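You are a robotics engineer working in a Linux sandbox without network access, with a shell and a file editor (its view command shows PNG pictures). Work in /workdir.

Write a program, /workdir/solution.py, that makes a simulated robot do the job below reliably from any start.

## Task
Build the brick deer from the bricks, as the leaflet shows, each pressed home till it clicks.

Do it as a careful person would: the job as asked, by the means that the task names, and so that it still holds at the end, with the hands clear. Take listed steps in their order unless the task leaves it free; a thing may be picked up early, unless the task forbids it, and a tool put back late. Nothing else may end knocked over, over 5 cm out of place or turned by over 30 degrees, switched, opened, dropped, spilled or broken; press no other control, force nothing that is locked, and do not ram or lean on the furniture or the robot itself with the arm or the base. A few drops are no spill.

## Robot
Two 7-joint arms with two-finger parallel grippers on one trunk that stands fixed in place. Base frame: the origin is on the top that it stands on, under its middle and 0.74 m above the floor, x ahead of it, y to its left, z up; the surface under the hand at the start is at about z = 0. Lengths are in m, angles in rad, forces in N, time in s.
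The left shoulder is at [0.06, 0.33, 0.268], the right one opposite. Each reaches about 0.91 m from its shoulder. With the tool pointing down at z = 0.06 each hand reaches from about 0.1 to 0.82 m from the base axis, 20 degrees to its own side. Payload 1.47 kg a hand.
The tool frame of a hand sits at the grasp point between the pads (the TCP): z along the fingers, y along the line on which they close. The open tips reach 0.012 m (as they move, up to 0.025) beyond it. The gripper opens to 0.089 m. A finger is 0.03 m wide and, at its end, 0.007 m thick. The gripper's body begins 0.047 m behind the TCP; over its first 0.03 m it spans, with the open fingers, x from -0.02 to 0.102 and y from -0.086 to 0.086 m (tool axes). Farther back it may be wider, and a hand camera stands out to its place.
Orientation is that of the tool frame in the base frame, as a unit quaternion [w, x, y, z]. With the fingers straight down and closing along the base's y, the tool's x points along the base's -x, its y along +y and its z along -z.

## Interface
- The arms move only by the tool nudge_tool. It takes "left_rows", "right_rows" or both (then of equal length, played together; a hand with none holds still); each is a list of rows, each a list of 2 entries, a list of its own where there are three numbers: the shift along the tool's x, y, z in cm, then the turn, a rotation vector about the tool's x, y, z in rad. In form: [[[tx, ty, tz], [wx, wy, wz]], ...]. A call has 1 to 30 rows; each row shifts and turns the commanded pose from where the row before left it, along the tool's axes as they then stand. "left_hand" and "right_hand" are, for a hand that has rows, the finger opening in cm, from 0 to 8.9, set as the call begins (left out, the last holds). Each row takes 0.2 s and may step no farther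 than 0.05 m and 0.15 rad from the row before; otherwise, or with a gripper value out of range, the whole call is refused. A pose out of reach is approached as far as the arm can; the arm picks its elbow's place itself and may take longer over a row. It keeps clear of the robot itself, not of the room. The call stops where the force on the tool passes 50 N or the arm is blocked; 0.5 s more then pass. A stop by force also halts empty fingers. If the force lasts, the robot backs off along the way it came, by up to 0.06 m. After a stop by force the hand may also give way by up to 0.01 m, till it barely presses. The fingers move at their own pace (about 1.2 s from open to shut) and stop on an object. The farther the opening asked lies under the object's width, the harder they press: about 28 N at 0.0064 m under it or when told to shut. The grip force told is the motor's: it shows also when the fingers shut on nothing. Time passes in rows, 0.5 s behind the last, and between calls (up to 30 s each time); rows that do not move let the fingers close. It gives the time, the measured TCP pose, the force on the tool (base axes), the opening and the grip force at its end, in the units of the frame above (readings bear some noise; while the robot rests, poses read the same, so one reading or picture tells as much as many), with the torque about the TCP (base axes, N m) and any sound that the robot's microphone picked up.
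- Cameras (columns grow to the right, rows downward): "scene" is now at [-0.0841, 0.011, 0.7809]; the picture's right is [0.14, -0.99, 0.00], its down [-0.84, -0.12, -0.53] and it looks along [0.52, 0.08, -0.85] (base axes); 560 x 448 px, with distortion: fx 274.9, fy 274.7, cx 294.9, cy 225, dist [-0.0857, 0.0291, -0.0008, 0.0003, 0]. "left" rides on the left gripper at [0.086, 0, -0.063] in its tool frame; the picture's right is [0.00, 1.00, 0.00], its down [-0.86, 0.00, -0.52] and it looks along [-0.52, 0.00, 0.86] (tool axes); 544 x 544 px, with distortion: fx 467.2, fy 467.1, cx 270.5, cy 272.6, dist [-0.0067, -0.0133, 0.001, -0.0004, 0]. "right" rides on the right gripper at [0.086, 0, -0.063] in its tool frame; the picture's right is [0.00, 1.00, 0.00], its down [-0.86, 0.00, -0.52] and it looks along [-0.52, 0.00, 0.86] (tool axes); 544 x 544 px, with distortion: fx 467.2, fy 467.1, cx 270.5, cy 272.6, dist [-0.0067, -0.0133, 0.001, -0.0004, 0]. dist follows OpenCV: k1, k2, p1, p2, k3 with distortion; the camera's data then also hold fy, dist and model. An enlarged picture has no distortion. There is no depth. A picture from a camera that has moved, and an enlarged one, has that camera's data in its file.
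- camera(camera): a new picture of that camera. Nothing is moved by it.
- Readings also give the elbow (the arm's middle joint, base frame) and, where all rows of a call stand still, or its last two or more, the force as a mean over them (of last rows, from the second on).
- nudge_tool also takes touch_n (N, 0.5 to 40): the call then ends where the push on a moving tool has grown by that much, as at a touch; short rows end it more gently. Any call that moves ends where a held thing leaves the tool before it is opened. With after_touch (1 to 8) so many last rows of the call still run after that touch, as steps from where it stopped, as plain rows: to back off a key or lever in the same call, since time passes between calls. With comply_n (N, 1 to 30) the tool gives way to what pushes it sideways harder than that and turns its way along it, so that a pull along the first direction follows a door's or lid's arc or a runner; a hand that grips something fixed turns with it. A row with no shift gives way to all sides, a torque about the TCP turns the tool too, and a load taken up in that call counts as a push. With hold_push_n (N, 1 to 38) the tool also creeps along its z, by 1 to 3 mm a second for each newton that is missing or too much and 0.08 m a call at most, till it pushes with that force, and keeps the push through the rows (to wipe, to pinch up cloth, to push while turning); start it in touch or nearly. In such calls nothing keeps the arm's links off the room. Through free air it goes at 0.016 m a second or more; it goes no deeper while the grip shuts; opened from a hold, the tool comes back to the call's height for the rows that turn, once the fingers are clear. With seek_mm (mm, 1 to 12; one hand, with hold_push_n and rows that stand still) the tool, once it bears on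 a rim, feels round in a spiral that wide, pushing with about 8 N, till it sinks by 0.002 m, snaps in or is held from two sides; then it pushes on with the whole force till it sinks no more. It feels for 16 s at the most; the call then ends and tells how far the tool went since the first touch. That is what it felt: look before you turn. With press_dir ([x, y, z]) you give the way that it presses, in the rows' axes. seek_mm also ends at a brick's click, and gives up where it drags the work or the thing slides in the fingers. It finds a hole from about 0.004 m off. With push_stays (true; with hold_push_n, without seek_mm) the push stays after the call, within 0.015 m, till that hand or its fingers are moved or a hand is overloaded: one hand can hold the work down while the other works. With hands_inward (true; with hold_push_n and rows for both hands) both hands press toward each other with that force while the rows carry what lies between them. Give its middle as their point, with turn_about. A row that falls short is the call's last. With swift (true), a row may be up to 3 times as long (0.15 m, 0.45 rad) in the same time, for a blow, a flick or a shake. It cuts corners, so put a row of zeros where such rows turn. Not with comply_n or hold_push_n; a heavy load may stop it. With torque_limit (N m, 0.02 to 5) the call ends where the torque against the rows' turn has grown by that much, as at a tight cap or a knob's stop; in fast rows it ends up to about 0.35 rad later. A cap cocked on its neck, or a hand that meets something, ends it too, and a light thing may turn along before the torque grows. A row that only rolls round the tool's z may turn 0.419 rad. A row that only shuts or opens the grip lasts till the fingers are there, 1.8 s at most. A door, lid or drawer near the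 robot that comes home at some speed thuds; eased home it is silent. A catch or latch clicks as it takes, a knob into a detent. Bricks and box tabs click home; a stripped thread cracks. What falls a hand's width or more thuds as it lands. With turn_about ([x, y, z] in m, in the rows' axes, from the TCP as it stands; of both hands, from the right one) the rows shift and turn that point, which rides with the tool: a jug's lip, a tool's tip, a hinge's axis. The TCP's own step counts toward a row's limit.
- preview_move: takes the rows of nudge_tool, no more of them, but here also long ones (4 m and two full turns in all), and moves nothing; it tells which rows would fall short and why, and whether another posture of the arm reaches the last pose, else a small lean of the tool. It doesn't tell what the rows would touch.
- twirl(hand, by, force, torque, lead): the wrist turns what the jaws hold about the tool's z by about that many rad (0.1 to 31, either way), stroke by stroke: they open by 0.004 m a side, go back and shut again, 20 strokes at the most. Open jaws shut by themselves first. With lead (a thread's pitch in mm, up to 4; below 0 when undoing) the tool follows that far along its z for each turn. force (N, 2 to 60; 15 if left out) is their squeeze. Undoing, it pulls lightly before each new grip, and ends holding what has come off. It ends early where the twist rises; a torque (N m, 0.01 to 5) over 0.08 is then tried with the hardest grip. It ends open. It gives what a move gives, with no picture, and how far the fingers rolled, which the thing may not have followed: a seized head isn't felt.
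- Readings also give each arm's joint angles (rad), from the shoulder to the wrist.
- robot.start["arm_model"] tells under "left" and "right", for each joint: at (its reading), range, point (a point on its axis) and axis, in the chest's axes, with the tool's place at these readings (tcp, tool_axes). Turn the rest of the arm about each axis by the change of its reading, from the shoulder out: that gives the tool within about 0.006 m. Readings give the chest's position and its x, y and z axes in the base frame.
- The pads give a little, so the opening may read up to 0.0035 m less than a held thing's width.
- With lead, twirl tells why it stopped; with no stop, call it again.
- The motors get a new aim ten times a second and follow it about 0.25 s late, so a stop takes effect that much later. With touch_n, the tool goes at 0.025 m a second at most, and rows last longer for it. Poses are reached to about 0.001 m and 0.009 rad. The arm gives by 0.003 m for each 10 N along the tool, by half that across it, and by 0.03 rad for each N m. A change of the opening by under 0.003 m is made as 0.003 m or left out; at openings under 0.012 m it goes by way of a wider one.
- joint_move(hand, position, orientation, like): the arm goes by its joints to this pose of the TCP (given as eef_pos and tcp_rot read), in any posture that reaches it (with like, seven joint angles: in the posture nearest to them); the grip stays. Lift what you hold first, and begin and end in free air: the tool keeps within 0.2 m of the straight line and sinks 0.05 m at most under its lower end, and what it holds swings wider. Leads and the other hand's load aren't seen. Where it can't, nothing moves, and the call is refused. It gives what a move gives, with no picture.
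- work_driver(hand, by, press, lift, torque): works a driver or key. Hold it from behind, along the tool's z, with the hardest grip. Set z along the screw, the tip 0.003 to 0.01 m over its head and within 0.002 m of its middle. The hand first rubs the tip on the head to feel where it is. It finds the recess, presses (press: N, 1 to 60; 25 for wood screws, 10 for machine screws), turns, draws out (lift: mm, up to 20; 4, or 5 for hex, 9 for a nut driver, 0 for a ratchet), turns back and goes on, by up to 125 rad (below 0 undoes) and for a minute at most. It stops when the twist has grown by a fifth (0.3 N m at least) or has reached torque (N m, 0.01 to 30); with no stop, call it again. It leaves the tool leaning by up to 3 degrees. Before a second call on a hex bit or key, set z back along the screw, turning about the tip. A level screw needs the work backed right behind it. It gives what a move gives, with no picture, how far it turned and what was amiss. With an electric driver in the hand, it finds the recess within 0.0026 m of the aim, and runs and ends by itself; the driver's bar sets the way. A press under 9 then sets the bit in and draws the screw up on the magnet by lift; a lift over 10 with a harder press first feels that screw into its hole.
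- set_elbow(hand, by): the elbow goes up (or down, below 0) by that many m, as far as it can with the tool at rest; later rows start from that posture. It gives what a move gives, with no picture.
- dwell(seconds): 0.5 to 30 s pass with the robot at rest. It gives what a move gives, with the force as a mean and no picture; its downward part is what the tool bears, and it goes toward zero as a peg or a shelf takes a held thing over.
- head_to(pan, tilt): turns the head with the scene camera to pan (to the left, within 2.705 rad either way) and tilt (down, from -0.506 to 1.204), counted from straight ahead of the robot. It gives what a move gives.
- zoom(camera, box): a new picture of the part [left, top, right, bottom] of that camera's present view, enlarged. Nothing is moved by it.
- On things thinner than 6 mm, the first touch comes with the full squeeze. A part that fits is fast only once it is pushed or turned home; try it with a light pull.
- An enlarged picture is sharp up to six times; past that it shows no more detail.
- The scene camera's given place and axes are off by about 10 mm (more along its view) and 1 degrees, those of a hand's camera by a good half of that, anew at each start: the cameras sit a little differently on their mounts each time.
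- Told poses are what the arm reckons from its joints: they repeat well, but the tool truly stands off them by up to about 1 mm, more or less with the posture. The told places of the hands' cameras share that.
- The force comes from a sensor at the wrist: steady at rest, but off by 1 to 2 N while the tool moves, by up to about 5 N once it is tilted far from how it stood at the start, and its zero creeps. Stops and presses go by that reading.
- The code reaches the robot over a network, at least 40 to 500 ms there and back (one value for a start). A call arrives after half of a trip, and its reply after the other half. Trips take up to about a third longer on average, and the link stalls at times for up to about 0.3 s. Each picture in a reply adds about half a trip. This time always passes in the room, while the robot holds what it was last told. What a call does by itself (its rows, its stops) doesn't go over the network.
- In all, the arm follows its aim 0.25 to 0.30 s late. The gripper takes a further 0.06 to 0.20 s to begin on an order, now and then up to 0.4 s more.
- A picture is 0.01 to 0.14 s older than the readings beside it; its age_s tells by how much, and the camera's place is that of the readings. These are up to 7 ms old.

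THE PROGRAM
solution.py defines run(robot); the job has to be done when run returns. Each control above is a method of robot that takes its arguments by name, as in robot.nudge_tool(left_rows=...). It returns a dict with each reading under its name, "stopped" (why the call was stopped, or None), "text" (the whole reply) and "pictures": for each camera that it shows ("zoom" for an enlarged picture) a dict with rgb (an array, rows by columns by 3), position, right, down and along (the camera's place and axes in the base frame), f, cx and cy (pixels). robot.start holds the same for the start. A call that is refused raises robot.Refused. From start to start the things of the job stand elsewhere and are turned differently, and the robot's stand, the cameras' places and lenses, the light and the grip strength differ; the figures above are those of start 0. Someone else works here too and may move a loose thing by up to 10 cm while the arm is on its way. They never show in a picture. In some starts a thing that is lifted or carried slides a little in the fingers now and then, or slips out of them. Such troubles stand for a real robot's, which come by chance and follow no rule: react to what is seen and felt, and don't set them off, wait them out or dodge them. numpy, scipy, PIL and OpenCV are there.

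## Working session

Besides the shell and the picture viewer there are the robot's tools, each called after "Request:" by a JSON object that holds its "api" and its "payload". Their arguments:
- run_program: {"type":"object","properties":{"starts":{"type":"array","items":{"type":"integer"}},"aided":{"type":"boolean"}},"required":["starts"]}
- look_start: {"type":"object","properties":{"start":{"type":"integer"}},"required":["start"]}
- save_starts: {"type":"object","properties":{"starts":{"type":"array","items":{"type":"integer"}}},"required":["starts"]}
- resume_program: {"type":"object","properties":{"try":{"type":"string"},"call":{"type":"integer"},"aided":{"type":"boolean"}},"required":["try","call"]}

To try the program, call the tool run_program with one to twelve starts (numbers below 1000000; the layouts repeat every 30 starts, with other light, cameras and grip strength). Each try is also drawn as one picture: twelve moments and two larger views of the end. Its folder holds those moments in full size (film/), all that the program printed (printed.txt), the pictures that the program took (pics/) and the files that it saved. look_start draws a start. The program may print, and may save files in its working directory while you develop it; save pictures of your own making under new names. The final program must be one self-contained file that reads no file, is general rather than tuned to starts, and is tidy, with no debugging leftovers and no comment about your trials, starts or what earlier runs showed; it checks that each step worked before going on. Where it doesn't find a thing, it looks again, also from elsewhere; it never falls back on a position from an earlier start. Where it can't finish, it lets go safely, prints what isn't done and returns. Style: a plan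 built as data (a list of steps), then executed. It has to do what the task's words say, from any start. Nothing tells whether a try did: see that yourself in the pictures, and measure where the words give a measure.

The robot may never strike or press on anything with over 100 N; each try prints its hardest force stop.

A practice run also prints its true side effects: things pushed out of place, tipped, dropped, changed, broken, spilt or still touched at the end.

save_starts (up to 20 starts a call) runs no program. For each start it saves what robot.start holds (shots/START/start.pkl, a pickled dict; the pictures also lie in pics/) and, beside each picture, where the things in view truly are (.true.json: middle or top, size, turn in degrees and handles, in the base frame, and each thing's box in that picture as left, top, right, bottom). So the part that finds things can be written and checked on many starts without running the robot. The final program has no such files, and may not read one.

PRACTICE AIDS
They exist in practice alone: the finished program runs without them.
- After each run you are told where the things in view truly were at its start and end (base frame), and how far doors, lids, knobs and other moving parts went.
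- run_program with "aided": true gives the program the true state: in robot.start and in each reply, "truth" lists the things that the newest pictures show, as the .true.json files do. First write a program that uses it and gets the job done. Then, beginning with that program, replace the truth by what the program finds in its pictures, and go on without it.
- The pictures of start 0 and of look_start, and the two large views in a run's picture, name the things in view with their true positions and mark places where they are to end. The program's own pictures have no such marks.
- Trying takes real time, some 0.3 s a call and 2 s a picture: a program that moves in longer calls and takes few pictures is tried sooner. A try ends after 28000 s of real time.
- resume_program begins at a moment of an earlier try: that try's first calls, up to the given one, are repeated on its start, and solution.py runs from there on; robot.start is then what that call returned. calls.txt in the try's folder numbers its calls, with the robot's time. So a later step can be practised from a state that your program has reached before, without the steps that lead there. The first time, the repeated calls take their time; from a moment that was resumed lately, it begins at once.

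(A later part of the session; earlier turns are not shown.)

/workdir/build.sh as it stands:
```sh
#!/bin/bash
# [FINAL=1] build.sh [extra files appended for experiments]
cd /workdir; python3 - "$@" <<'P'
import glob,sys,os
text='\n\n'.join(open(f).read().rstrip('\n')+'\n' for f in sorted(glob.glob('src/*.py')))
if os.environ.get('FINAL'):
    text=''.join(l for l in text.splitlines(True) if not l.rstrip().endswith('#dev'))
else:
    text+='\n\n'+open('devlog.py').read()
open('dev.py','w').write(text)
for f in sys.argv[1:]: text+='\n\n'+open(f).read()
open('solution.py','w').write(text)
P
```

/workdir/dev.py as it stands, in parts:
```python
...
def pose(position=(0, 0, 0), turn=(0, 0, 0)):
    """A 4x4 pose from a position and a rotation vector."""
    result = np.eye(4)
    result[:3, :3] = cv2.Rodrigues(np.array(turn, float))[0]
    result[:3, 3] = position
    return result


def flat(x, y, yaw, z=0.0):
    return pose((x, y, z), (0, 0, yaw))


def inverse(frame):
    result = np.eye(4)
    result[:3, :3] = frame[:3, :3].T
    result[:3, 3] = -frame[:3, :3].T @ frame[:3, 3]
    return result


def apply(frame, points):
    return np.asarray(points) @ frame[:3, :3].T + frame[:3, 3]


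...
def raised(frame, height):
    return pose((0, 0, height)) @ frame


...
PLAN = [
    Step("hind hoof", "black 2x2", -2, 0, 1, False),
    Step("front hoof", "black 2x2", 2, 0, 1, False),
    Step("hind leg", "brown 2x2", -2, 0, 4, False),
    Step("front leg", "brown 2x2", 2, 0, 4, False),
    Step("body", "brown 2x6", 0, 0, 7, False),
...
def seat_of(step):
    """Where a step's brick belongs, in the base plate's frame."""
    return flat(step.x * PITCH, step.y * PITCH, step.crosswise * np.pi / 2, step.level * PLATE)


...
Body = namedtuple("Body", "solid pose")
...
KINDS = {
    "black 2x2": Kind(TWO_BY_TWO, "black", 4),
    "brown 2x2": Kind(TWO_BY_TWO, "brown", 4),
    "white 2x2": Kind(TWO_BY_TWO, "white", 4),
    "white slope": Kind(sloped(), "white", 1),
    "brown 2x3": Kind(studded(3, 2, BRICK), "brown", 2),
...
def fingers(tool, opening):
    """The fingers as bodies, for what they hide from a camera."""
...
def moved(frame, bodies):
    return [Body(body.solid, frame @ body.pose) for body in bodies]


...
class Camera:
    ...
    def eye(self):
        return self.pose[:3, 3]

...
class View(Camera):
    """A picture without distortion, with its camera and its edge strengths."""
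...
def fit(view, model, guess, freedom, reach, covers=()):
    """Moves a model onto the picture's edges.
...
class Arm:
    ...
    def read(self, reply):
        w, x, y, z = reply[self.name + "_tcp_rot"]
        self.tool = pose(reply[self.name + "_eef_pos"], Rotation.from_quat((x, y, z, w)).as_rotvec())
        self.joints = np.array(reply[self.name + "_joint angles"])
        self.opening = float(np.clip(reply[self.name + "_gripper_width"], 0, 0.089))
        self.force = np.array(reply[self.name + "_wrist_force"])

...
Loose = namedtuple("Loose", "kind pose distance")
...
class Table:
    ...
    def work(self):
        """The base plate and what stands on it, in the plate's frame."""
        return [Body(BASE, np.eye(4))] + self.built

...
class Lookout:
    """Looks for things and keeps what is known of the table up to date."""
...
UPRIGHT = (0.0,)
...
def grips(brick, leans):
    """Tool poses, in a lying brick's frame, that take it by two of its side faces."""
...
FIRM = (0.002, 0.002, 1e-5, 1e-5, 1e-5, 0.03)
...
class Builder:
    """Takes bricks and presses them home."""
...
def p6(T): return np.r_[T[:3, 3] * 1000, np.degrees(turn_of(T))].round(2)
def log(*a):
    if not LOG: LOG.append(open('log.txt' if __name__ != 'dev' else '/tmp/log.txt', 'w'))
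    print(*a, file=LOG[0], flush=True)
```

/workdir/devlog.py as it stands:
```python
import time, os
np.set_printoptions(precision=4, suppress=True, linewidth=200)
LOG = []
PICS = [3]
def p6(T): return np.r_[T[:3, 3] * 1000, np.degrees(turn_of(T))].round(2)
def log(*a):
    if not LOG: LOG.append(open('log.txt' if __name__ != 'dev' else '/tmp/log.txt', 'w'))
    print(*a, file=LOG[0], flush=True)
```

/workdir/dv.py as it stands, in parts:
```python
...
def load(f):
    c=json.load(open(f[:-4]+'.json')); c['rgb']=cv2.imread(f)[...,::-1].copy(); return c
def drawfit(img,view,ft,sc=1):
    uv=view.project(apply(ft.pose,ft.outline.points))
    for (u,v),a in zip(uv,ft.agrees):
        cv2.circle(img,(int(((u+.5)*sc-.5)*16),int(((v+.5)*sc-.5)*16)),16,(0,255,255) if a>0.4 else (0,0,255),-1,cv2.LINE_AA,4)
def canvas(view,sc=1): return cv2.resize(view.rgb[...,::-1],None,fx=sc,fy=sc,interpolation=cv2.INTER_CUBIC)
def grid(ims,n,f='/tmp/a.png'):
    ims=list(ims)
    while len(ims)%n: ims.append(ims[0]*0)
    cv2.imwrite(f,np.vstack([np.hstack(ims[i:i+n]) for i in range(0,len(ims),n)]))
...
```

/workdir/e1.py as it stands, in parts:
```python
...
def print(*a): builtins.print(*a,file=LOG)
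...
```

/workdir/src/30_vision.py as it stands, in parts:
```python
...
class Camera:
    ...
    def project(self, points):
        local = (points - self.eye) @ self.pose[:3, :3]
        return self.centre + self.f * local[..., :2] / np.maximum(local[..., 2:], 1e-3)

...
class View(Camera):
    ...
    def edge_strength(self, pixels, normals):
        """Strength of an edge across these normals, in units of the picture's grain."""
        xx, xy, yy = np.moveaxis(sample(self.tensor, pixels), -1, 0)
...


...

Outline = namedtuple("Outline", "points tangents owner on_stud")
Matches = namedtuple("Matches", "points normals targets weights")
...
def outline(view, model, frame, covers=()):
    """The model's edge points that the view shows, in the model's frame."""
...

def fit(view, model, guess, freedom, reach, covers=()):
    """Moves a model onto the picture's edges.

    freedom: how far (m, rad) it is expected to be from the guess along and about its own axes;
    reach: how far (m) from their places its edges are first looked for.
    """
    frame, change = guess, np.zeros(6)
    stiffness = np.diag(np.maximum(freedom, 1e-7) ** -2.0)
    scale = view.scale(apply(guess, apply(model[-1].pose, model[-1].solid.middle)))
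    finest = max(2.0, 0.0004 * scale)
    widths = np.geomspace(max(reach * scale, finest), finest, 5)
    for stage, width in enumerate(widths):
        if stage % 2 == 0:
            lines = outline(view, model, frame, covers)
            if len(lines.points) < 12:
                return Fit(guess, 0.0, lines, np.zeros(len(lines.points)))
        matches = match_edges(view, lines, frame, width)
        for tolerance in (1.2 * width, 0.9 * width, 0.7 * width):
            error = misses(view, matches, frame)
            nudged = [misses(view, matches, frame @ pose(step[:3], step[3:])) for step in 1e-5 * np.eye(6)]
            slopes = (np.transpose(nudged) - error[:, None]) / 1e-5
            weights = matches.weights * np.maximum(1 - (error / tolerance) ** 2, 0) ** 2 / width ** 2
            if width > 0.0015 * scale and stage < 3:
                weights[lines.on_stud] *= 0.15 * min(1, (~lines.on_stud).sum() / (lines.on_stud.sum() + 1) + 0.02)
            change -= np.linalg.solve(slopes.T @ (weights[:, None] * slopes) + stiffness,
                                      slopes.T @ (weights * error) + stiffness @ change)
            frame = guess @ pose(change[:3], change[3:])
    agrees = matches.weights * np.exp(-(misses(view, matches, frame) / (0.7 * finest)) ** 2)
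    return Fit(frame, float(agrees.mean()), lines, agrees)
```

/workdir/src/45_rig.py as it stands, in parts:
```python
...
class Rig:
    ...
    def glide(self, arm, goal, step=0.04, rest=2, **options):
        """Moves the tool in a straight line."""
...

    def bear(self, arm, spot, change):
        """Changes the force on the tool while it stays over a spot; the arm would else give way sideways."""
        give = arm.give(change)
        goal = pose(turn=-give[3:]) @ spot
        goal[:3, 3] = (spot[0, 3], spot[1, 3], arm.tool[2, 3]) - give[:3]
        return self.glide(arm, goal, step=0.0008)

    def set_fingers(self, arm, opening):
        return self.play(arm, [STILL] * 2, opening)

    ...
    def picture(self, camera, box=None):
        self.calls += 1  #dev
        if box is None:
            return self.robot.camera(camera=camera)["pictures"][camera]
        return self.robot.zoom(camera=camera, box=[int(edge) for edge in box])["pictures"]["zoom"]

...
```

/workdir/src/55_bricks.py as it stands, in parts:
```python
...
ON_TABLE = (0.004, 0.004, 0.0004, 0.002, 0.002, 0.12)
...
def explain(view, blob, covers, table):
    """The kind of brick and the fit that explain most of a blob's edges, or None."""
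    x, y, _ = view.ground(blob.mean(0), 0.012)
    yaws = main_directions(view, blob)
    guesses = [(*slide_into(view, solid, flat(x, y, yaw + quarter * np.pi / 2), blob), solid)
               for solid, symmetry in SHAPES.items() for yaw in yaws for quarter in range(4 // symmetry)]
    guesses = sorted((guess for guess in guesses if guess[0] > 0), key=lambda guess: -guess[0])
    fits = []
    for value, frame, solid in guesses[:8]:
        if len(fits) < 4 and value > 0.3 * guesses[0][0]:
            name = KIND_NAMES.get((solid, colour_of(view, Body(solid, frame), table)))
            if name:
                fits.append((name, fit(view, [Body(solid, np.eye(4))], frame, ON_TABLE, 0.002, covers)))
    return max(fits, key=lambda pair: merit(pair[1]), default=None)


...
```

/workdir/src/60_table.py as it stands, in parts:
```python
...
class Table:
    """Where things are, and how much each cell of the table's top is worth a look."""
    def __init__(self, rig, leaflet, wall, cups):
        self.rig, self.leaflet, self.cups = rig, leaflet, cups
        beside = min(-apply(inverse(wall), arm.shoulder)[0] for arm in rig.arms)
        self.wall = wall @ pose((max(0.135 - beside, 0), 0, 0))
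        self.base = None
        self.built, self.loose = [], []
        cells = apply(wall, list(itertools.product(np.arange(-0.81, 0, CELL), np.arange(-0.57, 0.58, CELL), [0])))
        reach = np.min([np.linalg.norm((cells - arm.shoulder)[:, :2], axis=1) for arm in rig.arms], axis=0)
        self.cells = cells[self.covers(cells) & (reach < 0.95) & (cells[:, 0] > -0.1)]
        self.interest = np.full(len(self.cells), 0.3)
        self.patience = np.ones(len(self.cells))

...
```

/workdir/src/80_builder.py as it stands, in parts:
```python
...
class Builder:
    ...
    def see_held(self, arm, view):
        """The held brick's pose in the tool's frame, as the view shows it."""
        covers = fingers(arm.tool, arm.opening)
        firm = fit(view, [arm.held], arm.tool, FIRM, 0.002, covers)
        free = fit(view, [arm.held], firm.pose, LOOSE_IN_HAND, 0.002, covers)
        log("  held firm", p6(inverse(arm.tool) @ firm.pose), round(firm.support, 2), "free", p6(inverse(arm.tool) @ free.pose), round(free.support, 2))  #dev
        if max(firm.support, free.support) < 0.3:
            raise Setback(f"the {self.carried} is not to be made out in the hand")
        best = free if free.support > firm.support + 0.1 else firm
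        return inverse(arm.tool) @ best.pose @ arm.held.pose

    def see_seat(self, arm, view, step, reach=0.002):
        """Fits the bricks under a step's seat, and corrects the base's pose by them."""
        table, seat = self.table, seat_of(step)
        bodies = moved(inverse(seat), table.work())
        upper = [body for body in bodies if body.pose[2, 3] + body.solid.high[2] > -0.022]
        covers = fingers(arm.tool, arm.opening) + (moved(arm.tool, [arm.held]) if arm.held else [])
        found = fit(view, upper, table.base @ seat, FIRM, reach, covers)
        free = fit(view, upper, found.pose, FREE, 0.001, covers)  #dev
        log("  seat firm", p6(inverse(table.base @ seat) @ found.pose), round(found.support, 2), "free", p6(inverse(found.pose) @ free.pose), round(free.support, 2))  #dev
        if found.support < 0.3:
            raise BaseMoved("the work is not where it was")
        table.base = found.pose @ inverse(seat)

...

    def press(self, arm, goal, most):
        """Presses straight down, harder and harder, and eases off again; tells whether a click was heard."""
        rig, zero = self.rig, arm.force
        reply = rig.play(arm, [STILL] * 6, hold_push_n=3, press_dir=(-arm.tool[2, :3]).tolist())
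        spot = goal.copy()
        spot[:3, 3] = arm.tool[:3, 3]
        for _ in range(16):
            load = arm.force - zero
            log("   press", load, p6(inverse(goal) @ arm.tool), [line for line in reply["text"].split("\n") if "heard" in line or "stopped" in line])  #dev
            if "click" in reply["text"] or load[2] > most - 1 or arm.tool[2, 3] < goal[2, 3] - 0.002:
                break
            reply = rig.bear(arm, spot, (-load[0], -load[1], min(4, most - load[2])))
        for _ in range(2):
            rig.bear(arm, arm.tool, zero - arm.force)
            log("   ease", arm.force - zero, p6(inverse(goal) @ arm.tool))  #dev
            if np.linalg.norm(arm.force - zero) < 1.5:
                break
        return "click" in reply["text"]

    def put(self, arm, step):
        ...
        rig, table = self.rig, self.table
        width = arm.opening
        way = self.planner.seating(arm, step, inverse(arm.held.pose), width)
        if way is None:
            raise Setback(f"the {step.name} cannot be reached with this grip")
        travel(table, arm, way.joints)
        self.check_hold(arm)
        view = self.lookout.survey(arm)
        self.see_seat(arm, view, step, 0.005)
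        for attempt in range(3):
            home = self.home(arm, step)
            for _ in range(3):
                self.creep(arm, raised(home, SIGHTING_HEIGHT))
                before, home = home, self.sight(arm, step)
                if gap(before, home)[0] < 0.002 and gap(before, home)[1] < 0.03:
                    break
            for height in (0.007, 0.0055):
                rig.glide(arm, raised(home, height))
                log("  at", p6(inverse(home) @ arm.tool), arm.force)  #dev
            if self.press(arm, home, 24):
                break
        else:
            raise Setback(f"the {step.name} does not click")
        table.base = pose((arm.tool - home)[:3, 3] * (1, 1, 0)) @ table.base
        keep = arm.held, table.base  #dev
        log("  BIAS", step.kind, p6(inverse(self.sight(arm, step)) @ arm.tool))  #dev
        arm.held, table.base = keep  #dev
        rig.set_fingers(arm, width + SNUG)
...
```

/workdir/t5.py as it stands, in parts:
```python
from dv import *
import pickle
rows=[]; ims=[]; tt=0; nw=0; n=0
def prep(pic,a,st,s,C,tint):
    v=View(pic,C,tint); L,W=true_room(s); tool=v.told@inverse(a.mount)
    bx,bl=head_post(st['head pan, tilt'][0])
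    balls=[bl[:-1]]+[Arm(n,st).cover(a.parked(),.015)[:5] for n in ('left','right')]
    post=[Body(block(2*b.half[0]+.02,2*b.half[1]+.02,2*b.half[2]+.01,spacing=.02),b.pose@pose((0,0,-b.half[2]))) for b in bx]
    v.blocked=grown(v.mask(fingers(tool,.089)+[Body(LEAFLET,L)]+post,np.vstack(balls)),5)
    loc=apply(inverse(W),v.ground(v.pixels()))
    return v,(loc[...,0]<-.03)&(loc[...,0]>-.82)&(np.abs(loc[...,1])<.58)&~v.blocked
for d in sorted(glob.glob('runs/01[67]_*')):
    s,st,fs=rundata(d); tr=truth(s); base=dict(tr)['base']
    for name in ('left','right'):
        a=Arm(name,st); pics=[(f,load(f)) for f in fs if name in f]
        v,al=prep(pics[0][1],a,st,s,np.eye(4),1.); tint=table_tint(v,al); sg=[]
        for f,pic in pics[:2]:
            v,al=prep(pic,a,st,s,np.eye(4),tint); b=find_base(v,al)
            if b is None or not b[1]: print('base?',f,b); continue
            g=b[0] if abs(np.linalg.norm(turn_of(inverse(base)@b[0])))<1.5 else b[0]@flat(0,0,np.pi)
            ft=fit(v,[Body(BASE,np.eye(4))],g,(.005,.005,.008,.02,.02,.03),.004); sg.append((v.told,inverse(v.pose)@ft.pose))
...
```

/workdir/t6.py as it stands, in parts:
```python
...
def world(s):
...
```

```bash
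cd /workdir && sed -n '/STEP hind hoof/,$p' runs/020_start0/log.txt | grep -v "travel\|survey " | cut -c1-170
```

```text
STEP hind hoof call 66
 take black 2x2 right [275.84 101.6   -0.01   0.    -0.    -0.05] 0.0 0.032 0.0
  gripped 0.0317 [-0.23  0.23 -0.63  0.33  0.03 -0.07] [ 0.  -0.3  0.3]
  seat firm [-0.24 -0.08  0.   -0.   -0.    0.01] 0.9 free [ 0.07  0.    0.15 -0.33 -0.15  0.04] 0.92
  held firm [-0.25 -1.58  0.   -0.   -0.    0.9 ] 0.56 free [-0.31 -1.6   0.1  -0.   -0.26  0.97] 0.58
  seat firm [-0.31  0.13 -0.   -0.   -0.    0.02] 0.8 free [ 0.05 -0.01  0.07 -0.25 -0.08  0.05] 0.83
  at [-0.05  0.2  -6.78 -0.02  0.2   0.38] [-0.2 -0.5  0.2]
  at [ 0.34 -0.34 -5.68  0.03 -0.37 -0.2 ] [-0.3 -0.1  0.2]
   press [-0.9 -0.4  3.1] [ 0.55 -0.41 -3.98  0.04 -0.49 -0.2 ] []
   press [0.1 0.1 3.5] [ 0.55 -0.41 -4.18  0.1   0.21 -0.2 ] []
   press [0.1 0.5 6.3] [-0.25  0.17 -2.98 -0.33 -0.17  0.26] []
   press [-1.  -1.3  7.7] [-0.35  0.16 -2.88 -0.11 -0.04 -0.08] []
   press [-0.1 -0.9  8.7] [-0.15  0.19 -2.78  0.02 -0.26  0.03] []
   press [-0.8 -0.4  9.7] [-0.22 -0.02 -1.08 -0.12  0.08  0.03] []
   press [-1.  -0.7 10.5] [-0.22 -0.02 -1.08 -0.12  0.08  0.03] []
   press [-0.4 -0.5 11.7] [-0.15  0.19  0.12  0.11 -0.02  0.15] ['heard: click']
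   ease [-0.3 -1.6  6.2] [ 0.23 -0.36  0.12  0.11 -0.02  0.15]
   ease [-0.4 -0.4  4.3] [ 1.   -0.75  0.42  0.12 -0.14  0.15]
  held firm [ 0.03  0.31 -0.    0.    0.   -0.09] 0.61 free [ 0.09  0.31 -0.07  0.01 -0.02 -0.06] 0.61
  seat firm [ 0.63 -0.43 -0.   -0.   -0.    0.57] 0.82 free [ 0.05 -0.03  0.07 -0.24 -0.08  0.06] 0.85
  BIAS black 2x2 [-0.6  -0.14  0.41  0.12 -0.14  0.64]
   open [ 1.   -0.75  0.52  0.12 -0.14  0.15] [ 0.  -0.1  0.6]
STEP front hoof call 95
 take black 2x2 right [649.37   4.53  -0.01  -0.    -0.    14.3 ] 0.0 0.032 0.0
  gripped 0.0317 [-0.76  0.28 -0.62  0.   -0.02 -0.04] [-0.1  0.2  0.4]
  seat firm [1.33 0.25 0.   0.   0.   0.64] 0.84 free [-0.09  0.    0.2   0.05  0.14  0.01] 0.85
  held firm [-0.38  0.61 -0.   -0.   -0.    0.07] 0.59 free [-0.06  0.58 -0.25 -0.   -0.56  0.16] 0.61
  seat firm [ 0.07 -0.18  0.    0.    0.   -0.02] 0.77 free [-0.23  0.07  0.36  0.18  0.12  0.03] 0.8
  at [ 0.29 -0.67 -7.09  0.    0.02 -0.05] [-0.5  0.   0.4]
  at [-0.61  0.61 -5.09  0.    0.02 -0.05] [-0.3  0.4  0.7]
   press [-1.  -0.9  2.6] [-0.91  0.56 -3.29  0.    0.02 -0.05] []
   press [0.9 0.1 3.1] [-0.58  0.41 -3.19 -0.09 -0.33  0.06] []
   press [0.4 0.1 5.2] [-0.39  0.44 -3.19  0.24 -0.08  0.06] []
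   press [0.6 0.2 6.1] [-0.65  0.2  -2.99 -0.26  0.46 -0.05] []
   press [-0.4  0.   7.8] [-0.47  0.32 -2.89  0.11  0.14 -0.05] []
   press [0.4 0.3 9. ] [-0.12  0.68 -2.59  0.23  0.04 -0.05] []
   press [0.5 0.9 8.7] [-0.26  0.26 -0.69  0.11  0.03 -0.05] []
   press [-0.1  0.7 10.1] [-0.26  0.26 -0.69  0.11  0.03 -0.05] []
   press [ 0.6  0.6 10.2] [-0.58  0.41  0.21  0.11  0.14 -0.05] ['heard: click']
   ease [-0.8 -1.7  8. ] [-1.01  0.55  0.21 -0.02  0.25 -0.05]
   ease [-0.2 -0.6  3.5] [-1.19  0.42  0.21 -0.01  0.14 -0.05]
  held firm [-0.49  0.22 -0.   -0.   -0.   -0.02] 0.63 free [-0.15  0.18 -0.25 -0.01 -0.52  0.07] 0.64
  seat firm [-0.02  0.12  0.    0.    0.    0.02] 0.79 free [-0.22  0.08  0.34  0.18  0.09  0.04] 0.82
  BIAS black 2x2 [-0.51  0.1   0.21 -0.01  0.14 -0.05]
   open [-1.44 -0.63  2.31 -0.01  0.14 -0.17] [-0.5  0.1  0.6]
STEP hind leg call 125
 take brown 2x2 right [ 615.47 -113.59    0.01   -0.     -0.     70.5 ] 0.0 0.032 0.0
  gripped 0.0317 [ 0.28 -0.13 -0.5   0.01 -0.02 -0.13] [-0.2  0.   0.8]
  seat firm [-0.14  0.14  0.   -0.   -0.    0.01] 0.85 free [-0.12 -0.    0.37 -0.02  0.1   0.  ] 0.86
  held firm [ 0.22  0.53 -0.   -0.   -0.    0.2 ] 0.65 free [ 0.38  0.51 -0.17 -0.   -0.05  0.24] 0.65
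  seat firm [ 0.23 -0.19  0.    0.    0.   -0.02] 0.75 free [-0.12 -0.05  0.26  0.24 -0.06  0.09] 0.79
  at [-0.81  0.24 -6.71  0.36 -0.18  0.18] [-0.3  0.3  0.4]
  at [ 0.81 -0.42 -5.61  0.01 -0.09 -0.4 ] [0.2 0.1 0.2]
   press [-0.9 -0.3  2.4] [ 0.43 -0.58 -3.21  0.01 -0.09 -0.4 ] []
   press [-0.5 -0.1  5. ] [ 0.12 -0.53 -3.11 -0.13  0.24  0.06] []
   press [0.1 0.1 6.3] [ 0.33 -0.6  -3.11 -0.23  0.12  0.06] []
   press [1.4 2.  6.6] [ 1.44 -0.53 -2.91  0.14 -0.31 -0.05] []
   press [-0.8  0.8  9. ] [ 1.34 -0.54 -2.71  0.25 -0.19 -0.17] []
   press [-1.4 -0.2  9.9] [ 0.93 -0.51 -1.71  0.07  0.72  0.18] []
   press [0.9 0.7 8.5] [ 1.5  -0.92 -0.41 -0.12  0.13  0.06] []
   press [-0.6  0.2 10. ] [ 1.16 -0.67  0.09  0.09  0.37 -0.05] ['heard: click']
   ease [-1.6 -0.6  7.6] [ 1.24 -0.56  0.09  0.23  0.04 -0.05]
   ease [-1.  -0.6  4.3] [ 0.67 -0.14 -0.01  0.23  0.04 -0.17]
  held firm [-0.23  0.23 -0.   -0.    0.    0.22] 0.65 free [-0.    0.22 -0.22 -0.   -0.08  0.24] 0.66
  seat firm [0.1  0.26 0.   0.   0.   0.14] 0.78 free [-0.05 -0.05  0.11  0.22  0.01  0.08] 0.81
  BIAS brown 2x2 [-0.13 -0.03 -0.01  0.23  0.04  0.19]
   open [ 0.56 -0.06  0.09  0.23  0.04 -0.05] [-0.3  0.1  0.4]
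STEP front leg call 154
 take brown 2x2 right [197.54  99.45   0.    -0.01  -0.01   0.57] 0.0 0.032 0.0
  gripped 0.0317 [-0.28  0.2   0.09 -0.16 -0.15  0.34] [0.  0.1 0.5]
  seat firm [-0.39  0.51  0.    0.    0.    0.17] 0.83 free [-0.03 -0.    0.1   0.02  0.16  0.  ] 0.84
  held firm [-1.01  1.14 -0.   -0.   -0.   -0.33] 0.2 free [-2.01  0.94 -0.61 -0.   -0.4  -0.06] 0.64
  seat firm [ 0.55 -0.02  0.    0.    0.    0.  ] 0.8 free [-0.11 -0.02  0.16  0.14  0.11 -0.01] 0.81
  at [ 0.05 -0.09 -7.8   0.19  0.09 -0.14] [-0.4 -0.1 -0.1]
  at [ 0.14 -0.08 -5.4   0.19  0.09 -0.14] [-0.5  0.  -0.1]
   press [-0.8 -0.5  3.6] [-0.37 -0.05 -4.3   0.2  -0.02 -0.14] []
   press [-0.1  0.2  4.5] [-0.02 -0.4  -4.1  -0.25 -0.17  0.2 ] []
   press [0.8 0.6 5.7] [-0.03 -0.3  -4.   -0.04  0.08  0.09] []
   press [0.2 0.  7.6] [-0.03 -0.3  -4.    0.07  0.08  0.09] []
   press [ 1.3 -0.2  8.5] [-0.07 -0.11 -3.5   0.08  0.08 -0.26] []
   press [ 0.1 -0.1 11.4] [-0.07 -0.11 -3.4  -0.04  0.08 -0.26] []
   press [ 0.8  1.3 10.1] [ 0.15 -0.27 -1.8   0.08 -0.03  0.2 ] []
   press [ 0.9  1.2 10.9] [-0.06 -0.2  -1.7   0.06  0.31  0.09] []
   press [ 1.9  1.8 10.4] [-0.08 -0.1  -1.    0.07  0.08  0.09] []
   press [ 0.9 -0.5 12.8] [ 0.02 -0.09 -1.    0.07  0.08  0.09] []
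   press [-0.1 -0.4 15.5] [ 0.02 -0.09 -1.   -0.04  0.08  0.09] ['heard: click']
   ease [-1.   0.1  8.3] [-1.13  0.14 -0.71 -0.27  0.06 -0.03]
   ease [-0.2 -0.5  4.1] [-1.68  0.46 -0.61 -0.26 -0.06 -0.03]
  held firm [ 0.36 -0.07  0.    0.   -0.    0.06] 0.65 free [ 0.1  -0.08  0.23  0.01  0.14  0.08] 0.65
  seat firm [ 0.01  0.07  0.    0.    0.   -0.26] 0.79 free [-0.09 -0.02  0.1   0.17  0.11 -0.02] 0.81
  BIAS brown 2x2 [ 0.38 -0.15 -0.6  -0.26 -0.05 -0.23]
   open [-1.9  -0.17  1.19 -0.26 -0.06 -0.03] [-0.1  0.   0.4]
STEP body call 186
 take brown 2x6 left [212.66 -10.66  -0.07  -0.01  -0.01  39.71] 0.0 0.032 0.0
  gripped 0.0317 [ 0.1   0.62 -0.28 -0.04  0.13  0.02] [0.1 0.2 0.8]
  seat firm [ 1.32 -1.52  0.    0.    0.   -0.16] 0.41 free [-0.01 -0.17  0.5   0.01  0.3  -0.22] 0.42
  held firm [-0.54 -0.74 -0.   -0.   -0.   -0.01] 0.68 free [-0.4  -0.76 -0.24 -0.02 -0.17 -0.01] 0.71
  seat firm [-1.66 -0.5  -0.   -0.   -0.    0.13] 0.17 free [-0.27 -0.    0.5  -0.04  0.05 -0.14] 0.18
SETBACK the work is not where it was
```

```bash
cd /workdir && ls -la --time-style=full-iso runs/020_start0/ | head -8; ls runs/020_start0/pics | grep png | tail -4; grep -rh "commanded p" runs/*/printed.txt runs/*/log.txt | cut -c1-500 | sort -u | head -3; python3 - <<'P'
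from dv import *
fs=sorted(glob.glob('runs/020_start0/pics/*.png'))[-2:]
grid([np.uint8(np.clip(cv2.imread(f)*1.5,0,255)) for f in fs],2)
P
```

```text
total 1400
drwxr-xr-x  4 agent agent    4096 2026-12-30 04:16:58.745057878 +0000 .
drwxr-xr-x 28 agent agent    4096 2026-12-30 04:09:13.557043495 +0000 ..
-rw-r--r--  1 agent agent    4269 1970-01-01 00:00:00.000000000 +0000 calls.txt
drwxr-xr-x  2 agent agent    4096 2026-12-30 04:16:58.713057877 +0000 film
-rw-r--r--  1 agent agent 1301362 1970-01-01 00:00:00.000000000 +0000 film.png
-rw-r--r--  1 agent agent   10605 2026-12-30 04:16:33.521057098 +0000 log.txt
drwxr-xr-x  2 agent agent    4096 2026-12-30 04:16:33.413868902 +0000 pics
228_left.png
230_zoom.png
236_left.png
239_zoom.png
  touch t 15.6 [0.3601, 0.2201, 0.0121] [-0.001, 0.0, 1.0, 0.0] F [-0.1, -0.3, 1.5] w 0.0889 0.2 stop stopped in row 14 (left hand): the force on the tool changed by as much as was asked; the commanded pose now lies on the row's line, as far along as the tool got ["left joints allow a turn about the tool's z of: [1.047, -5.76]", "stopped in row 14 (left hand): the force on the tool changed by as much as was asked; the commanded pose now lies on the row's line, as far along as the tool got"]
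  touch t 21.4 [0.3611, 0.2183, 0.019] [0.0, 0.0, 1.0, 0.0] F [-4.1, -1.3, 13.9] w 0.0684 6.9 stop stopped in row 12 (left hand): the force on the tool changed by as much as was asked; the commanded pose now lies on the row's line, as far along as the tool got ["left joints allow a turn about the tool's z of: [1.047, -5.76]", "stopped in row 12 (left hand): the force on the tool changed by as much as was asked; the commanded pose now lies on the row's line, as far along as the tool got"]
  touch t 26.7 [0.3604, 0.2195, 0.021] [-0.001, 0.0, 1.0, 0.0] F [-6.5, -0.1, 15.8] w 0.0593 4.8 stop stopped in row 9 (left hand): the force on the tool changed by as much as was asked; the commanded pose now lies on the row's line, as far along as the tool got ["left joints allow a turn about the tool's z of: [1.047, -5.76]", "stopped in row 9 (left hand): the force on the tool changed by as much as was asked; the commanded pose now lies on the row's line, as far along as the tool got"]
```

View /tmp/a.png

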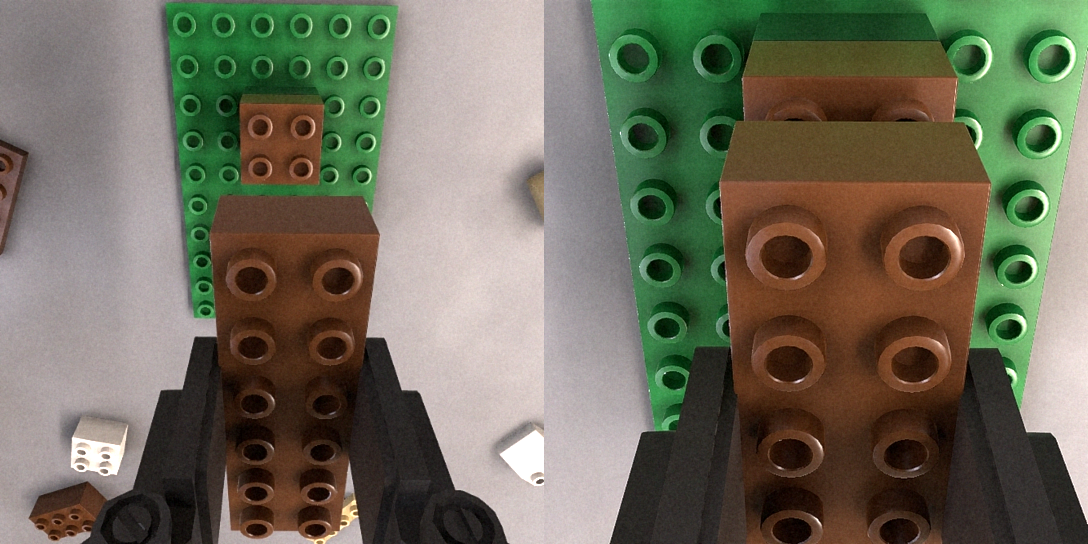

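```bash
cd /workdir && sed -n '1,/STEP hind hoof/p' runs/020_start0/log.txt | grep -v travel | cut -c1-150; cat > t7.py <<'E'
from t6 import *
rig,t,pl=world(0); lo=Lookout(rig,t); b=Builder(rig,t,lo); a=rig.arms[0]
a.correction=pose((-.00445,.00155,-.0004),np.radians((.27,-.04,-.19)))
t.base=flat(.4725,.034,np.radians(8.2)); t.built=[Body(KINDS[s.kind].solid,seat_of(s)) for s in PLAN[:4]]
v=View(load('runs/020_start0/pics/236_left.png'),a.correction); a.tool=v.told@inverse(a.mount); a.opening=.0317
g=grips(Loose('brown 2x6',np.eye(4),0),UPRIGHT)[0]; a.held=Body(KINDS['brown 2x6'].solid,inverse(g.tool))
covers = fingers(a.tool, a.opening) + moved(a.tool, [a.held])
ims=[]
for model in (t.work()[3:],t.work()):
    f=fit(v,model,t.base,FIRM,.005,covers); print(p6(f.pose),f.support); im=canvas(v,3); drawfit(im,v,f,3); ims.append(im[:800,450:1250])
grid(ims,2)
E
python3 t7.py
```

```text
leaflet [ 449.79 -354.21    0.     -0.     -0.    -91.34] 1.1194248375125329
  base fit [462.93  29.79  -0.16   0.28  -0.1    7.64] 0.78 0.0
  base fit [470.44  26.19  -0.65  -0.42   0.05   7.68] 0.74 0.0
  base fit [467.21  34.76  -0.78  -0.06  -0.29   7.68] 0.82 0.0
calibrated left [-4.6   1.57 -0.5   0.29 -0.01 -0.21] [467.31  29.92   0.     0.     0.     7.85] 0.9 [1.0364 0.9818 0.9818]
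  base fit [474.9   28.72  -1.84   0.12  -0.08   7.82] 0.77 0.0
  base fit [461.58  30.29   1.28  -0.31  -0.16   8.  ] 0.75 0.0
  base fit [472.26  38.13   1.52  -0.02   0.32   7.87] 0.84 0.0
calibrated right [-5.81 -5.03 -0.64 -0.25 -0.08  0.06] [468.62  32.05   0.     0.     0.     7.82] 0.7 [1.0175 0.9965 0.986 ]
leaflet [ 432.48 -355.32    0.     -0.     -0.    -92.32] 0.4099345608745282
  survey left 6 6 known 6 green 0.0
  survey left 4 1 known 10 green 0.0
  survey right 5 4 known 12 green 0.0
  survey right 6 4 known 12 green 0.0
  survey right 6 5 known 13 green 0.0
  survey left 5 6 known 13 green 0.0
  survey right 3 4 known 13 green 0.0
  survey right 3 2 known 13 green 0.0
  survey left 0 2 known 13 green 0.0
  survey left 0 3 known 13 green 0.0
  survey left 4 6 known 13 green 0.0
  survey right 5 4 known 13 green 0.0
  survey right 8 3 known 14 green 0.0
STEP hind hoof call 66
[470.68  32.52   0.     0.    -0.     8.36] 0.8310528730737377
[470.68  32.45  -0.    -0.     0.     8.3 ] 0.7990311319928284
```

View /tmp/a.png

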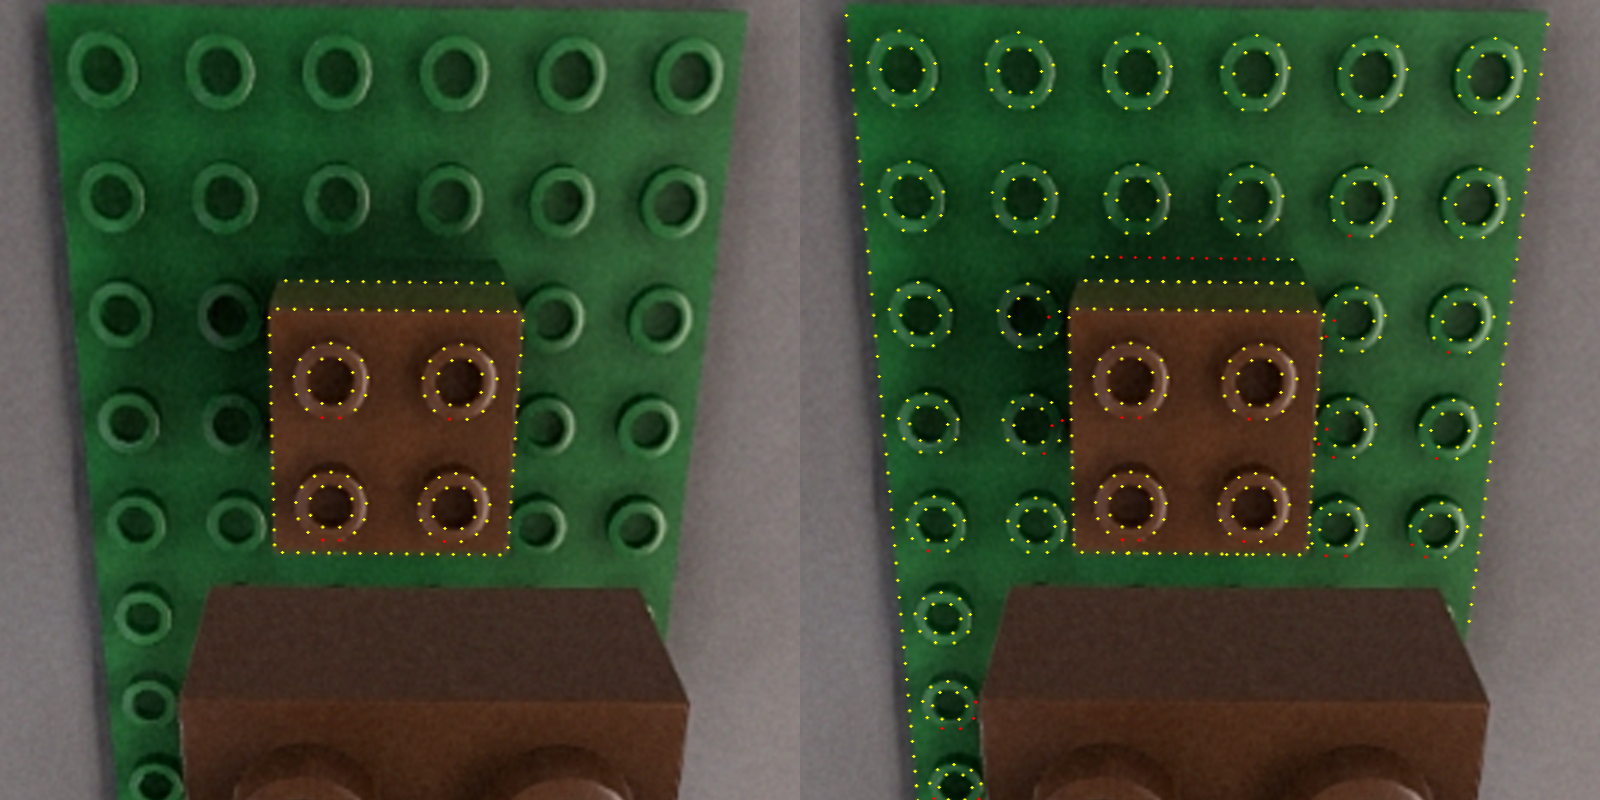

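```bash
cd /workdir && cat >> t7.py <<'E'
B=f.pose; seat=seat_of(PLAN[4])
for name,model in (('upper',t.work()[1:]),('all',t.work())):
  for r in (.005,.003):
    out=[]
    for dx,dy in ((2,0),(-2,0),(0,2),(0,-2),(3,3),(-3,3),(4,0),(-4,0),(0,4),(0,-4)):
        f=fit(v,moved(inverse(seat),model),B@flat(dx/1000,dy/1000,0)@seat,FIRM,r,covers); out.append(round(f.support,2))
    print(name,r,out)
E
python3 t7.py
```

```text
[470.68  32.52   0.     0.    -0.     8.36] 0.8310528730737377
[470.68  32.45  -0.    -0.     0.     8.3 ] 0.7990311319928284
upper 0.005 [0.32, 0.78, 0.78, 0.77, 0.32, 0.29, 0.32, 0.29, 0.29, 0.28]
upper 0.003 [0.32, 0.78, 0.78, 0.77, 0.23, 0.15, 0.32, 0.29, 0.29, 0.28]
all 0.005 [0.8, 0.8, 0.8, 0.8, 0.21, 0.27, 0.21, 0.26, 0.8, 0.33]
all 0.003 [0.8, 0.8, 0.8, 0.32, 0.13, 0.08, 0.21, 0.26, 0.23, 0.32]
```

```bash
cd /workdir && tail -5 runs/020_start0/calls.txt; head -12 runs/020_start0/calls.txt | tr '\n' ';'; ls runs/020_start0/pics | grep png | head -12 | tr '\n' ' '; python3 - <<'P'
s=open('src/30_vision.py').read()
s=s.replace('''            if width > 0.0015 * scale and stage < 3:
                weights[lines.on_stud] *= 0.15 * min(1, (~lines.on_stud).sum() / (lines.on_stud.sum() + 1) + 0.02)
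''','')
s=s.replace('''def fit(view, model''','''def best_shift(view, lines, frame, reach, step):
    """The pose, shifted by up to reach along its x and y, in which an outline lies best on the edges."""
    count = int(reach / step) + 1
    shifts = np.array(list(itertools.product(*[np.linspace(-reach, reach, 2 * count + 1)] * 2, [0])))
    some = slice(None, None, len(lines.points) // 400 + 1)
    placed = apply(frame, lines.points[some])
    normals = view.normals(placed, lines.tangents[some] @ frame[:3, :3].T)
    strength = view.edge_strength(view.project(placed + (shifts @ frame[:3, :3].T)[:, None]), normals) ** 2
    weights = np.where(lines.on_stud[some], 1.0, 2.0)
    return frame @ pose(shifts[(strength / (strength + 20) @ weights).argmax()])


def fit(view, model''')
old=s[s.index("    frame, change = guess, np.zeros(6)"):s.index("    for stage, width in enumerate")]
s=s.replace(old,'''    stiffness = np.diag(np.maximum(freedom, 1e-7) ** -2.0)
    scale = view.scale(apply(guess, apply(model[-1].pose, model[-1].solid.middle)))
    finest = max(2.0, 0.0004 * scale)
    if reach > NEAR_EDGE:
        lines = outline(view, model, guess, covers)
        guess = best_shift(view, lines, guess, reach, max(2 / scale, reach / 16)) if len(lines.points) else guess
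    frame, change = guess, np.zeros(6)
    widths = np.geomspace(max(min(reach, NEAR_EDGE) * scale, finest), finest, 5)
''').replace('''Outline = namedtuple''','''NEAR_EDGE = 0.0012
Outline = namedtuple''')
open('src/30_vision.py','w').write(s)
s=open('src/55_bricks.py').read()
s=s.replace("frame, ON_TABLE, 0.002, covers","frame, ON_TABLE, NEAR_EDGE, covers")
open('src/55_bricks.py','w').write(s)
s=open('src/45_rig.py').read()
s=s.replace('''        if box is None:
            return''','''        dump(self)  #dev
        if box is None:
            return''')
open('src/45_rig.py','w').write(s)
s=open('src/60_table.py').read()
s=s.replace('''        self.base = None
''','''        self.base = None
        rig.table = self  #dev
''')
open('src/60_table.py','w').write(s)
open('devlog.py','a').write('''import pickle
SOLIDS = {k: v.solid for k, v in KINDS.items()}
def name_of(solid): return [k for k, v in SOLIDS.items() if v is solid][0]
def dump(rig):
    t = getattr(rig, 'table', None)
    if t is None or not LOG or __name__ == 'dev': return
    rig.shots = getattr(rig, 'shots', 0) + 1
    st = dict(call=rig.calls, pan=rig.pan, arms=[{k: getattr(a, k) for k in 'tool joints opening force correction tint mount'.split()} for a in rig.arms],
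              held=[a.held and (name_of(a.held.solid), a.held.pose) for a in rig.arms], built=len(t.built), loose=[tuple(b) for b in t.loose],
              table={k: getattr(t, k) for k in 'leaflet wall cups base'.split()}, cells=np.float32(t.cells) if rig.shots == 1 else None, interest=np.float16(t.interest))
    with open('states.pkl', 'ab') as f: pickle.dump(st, f)
def restore(rig, st, cells):
    t = Table(rig, st['table']['leaflet'], st['table']['wall'], st['table']['cups']); t.__dict__.update(st['table'])
    t.cells, t.interest, t.patience = np.float64(cells), np.float64(st['interest']) + 1e-6, np.ones(len(cells))
    t.built = [Body(KINDS[s.kind].solid, seat_of(s)) for s in PLAN[:st['built']]]; t.loose = [Loose(*b) for b in st['loose']]; rig.pan = st['pan']
    for a, d, h in zip(rig.arms, st['arms'], st['held']):
        a.__dict__.update(d); a.held = h and Body(SOLIDS[h[0]], h[1])
    return t
''')
P
./build.sh; python3 t7.py
```

```text
198 380.9 s nudge_tool
199 383.2 s joint_move
200 383.5 s camera
201 388.1 s nudge_tool
202 388.4 s zoom
1 1.6 s joint_move;2 3.3 s joint_move;3 5.2 s joint_move;4 7.0 s joint_move;5 7.4 s camera;6 10.3 s joint_move;7 12.2 s joint_move;8 12.5 s camera;9 13.1 s camera;10 16.6 s joint_move;11 19.7 s joint_move;12 20.0 s camera;000_left.png 000_right.png 000_scene.png 006_scene.png 009_left.png 011_left.png 015_left.png 018_left.png 024_right.png 025_right.png 029_right.png 032_right.png [470.68  32.48   0.    -0.     0.     8.3 ] 0.8306425025077393
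[470.68  32.44  -0.    -0.     0.     8.3 ] 0.7981962405926446
upper 0.005 [0.78, 0.78, 0.78, 0.78, 0.78, 0.78, 0.78, 0.78, 0.78, 0.78]
upper 0.003 [0.78, 0.78, 0.78, 0.78, 0.78, 0.78, 0.32, 0.78, 0.78, 0.78]
all 0.005 [0.8, 0.8, 0.8, 0.8, 0.8, 0.8, 0.8, 0.8, 0.8, 0.8]
all 0.003 [0.8, 0.8, 0.8, 0.8, 0.8, 0.8, 0.8, 0.8, 0.8, 0.8]
```

```bash
cd /workdir
python3 - <<'P'
s=open('src/45_rig.py').read()
old=s[s.index("    def bear("):s.index("    def set_fingers(")]
s=s.replace(old,'''    def shift(self, arm, shift, turn=(0, 0, 0), step=0.002, **options):
        """Shifts and turns the tool a little, in the base's axes."""
        goal = pose(turn=turn) @ arm.tool
        goal[:3, 3] = arm.tool[:3, 3] + shift
        return self.glide(arm, goal, step, **options)

    def bear(self, arm, spot, change):
        """Changes the force on the tool while it stays over a spot; the arm would else give way sideways."""
        give = arm.give(change)
        return self.shift(arm, (spot - arm.tool[:3, 3]) * (0.5, 0.5, 0) - give[:3], -give[3:], 0.001)

''')
open('src/45_rig.py','w').write(s)
s=open('src/80_builder.py').read()
s=s.replace('''        spot = goal.copy()
        spot[:3, 3] = arm.tool[:3, 3]
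''','''        spot = arm.tool[:3, 3]
''').replace("min(4, most - load[2])","min(6, 2 + most - load[2])")
s=s.replace('''        for _ in range(2):
            rig.bear(arm, arm.tool, zero - arm.force)''','''        for _ in range(3):
            rig.bear(arm, arm.tool[:3, 3], (zero - arm.force) * (1, 1, 1.4))''').replace("zero) < 1.5","zero) < 2.5")
old=s[s.index("            for height in (0.007, 0.0055):"):s.index("            if self.press(arm, home, 24)")]
s=s.replace(old,'''            self.steady(arm, raised(home, 0.0056))
''')
s=s.replace('''    def press(self''','''    def steady(self, arm, goal):
        """Brings the tool to a near place more exactly than one move does."""
        for gain in (0.8, 0.7, 0.6, 0.6):
            self.rig.shift(arm, (goal - arm.tool)[:3, 3] * (gain, gain, 0.9))
            log("  at", p6(inverse(goal) @ arm.tool), arm.force)  #dev
            if np.linalg.norm((goal - arm.tool)[:2, 3]) < 0.0004:
                break

    def press(self''').replace("def see_seat(self, arm, view, step, reach=0.002)","def see_seat(self, arm, view, step, reach=0.003)").replace("self.see_seat(arm, view, step, 0.005)","self.see_seat(arm, view, step, 0.007)").replace("firm = fit(view, [arm.held], arm.tool, FIRM, 0.002, covers)","firm = fit(view, [arm.held], arm.tool, FIRM, 0.004, covers)").replace("LOOSE_IN_HAND, 0.002, covers","LOOSE_IN_HAND, NEAR_EDGE, covers")
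open('src/80_builder.py','w').write(s)
P
./build.sh
```

```text
(no output)
```

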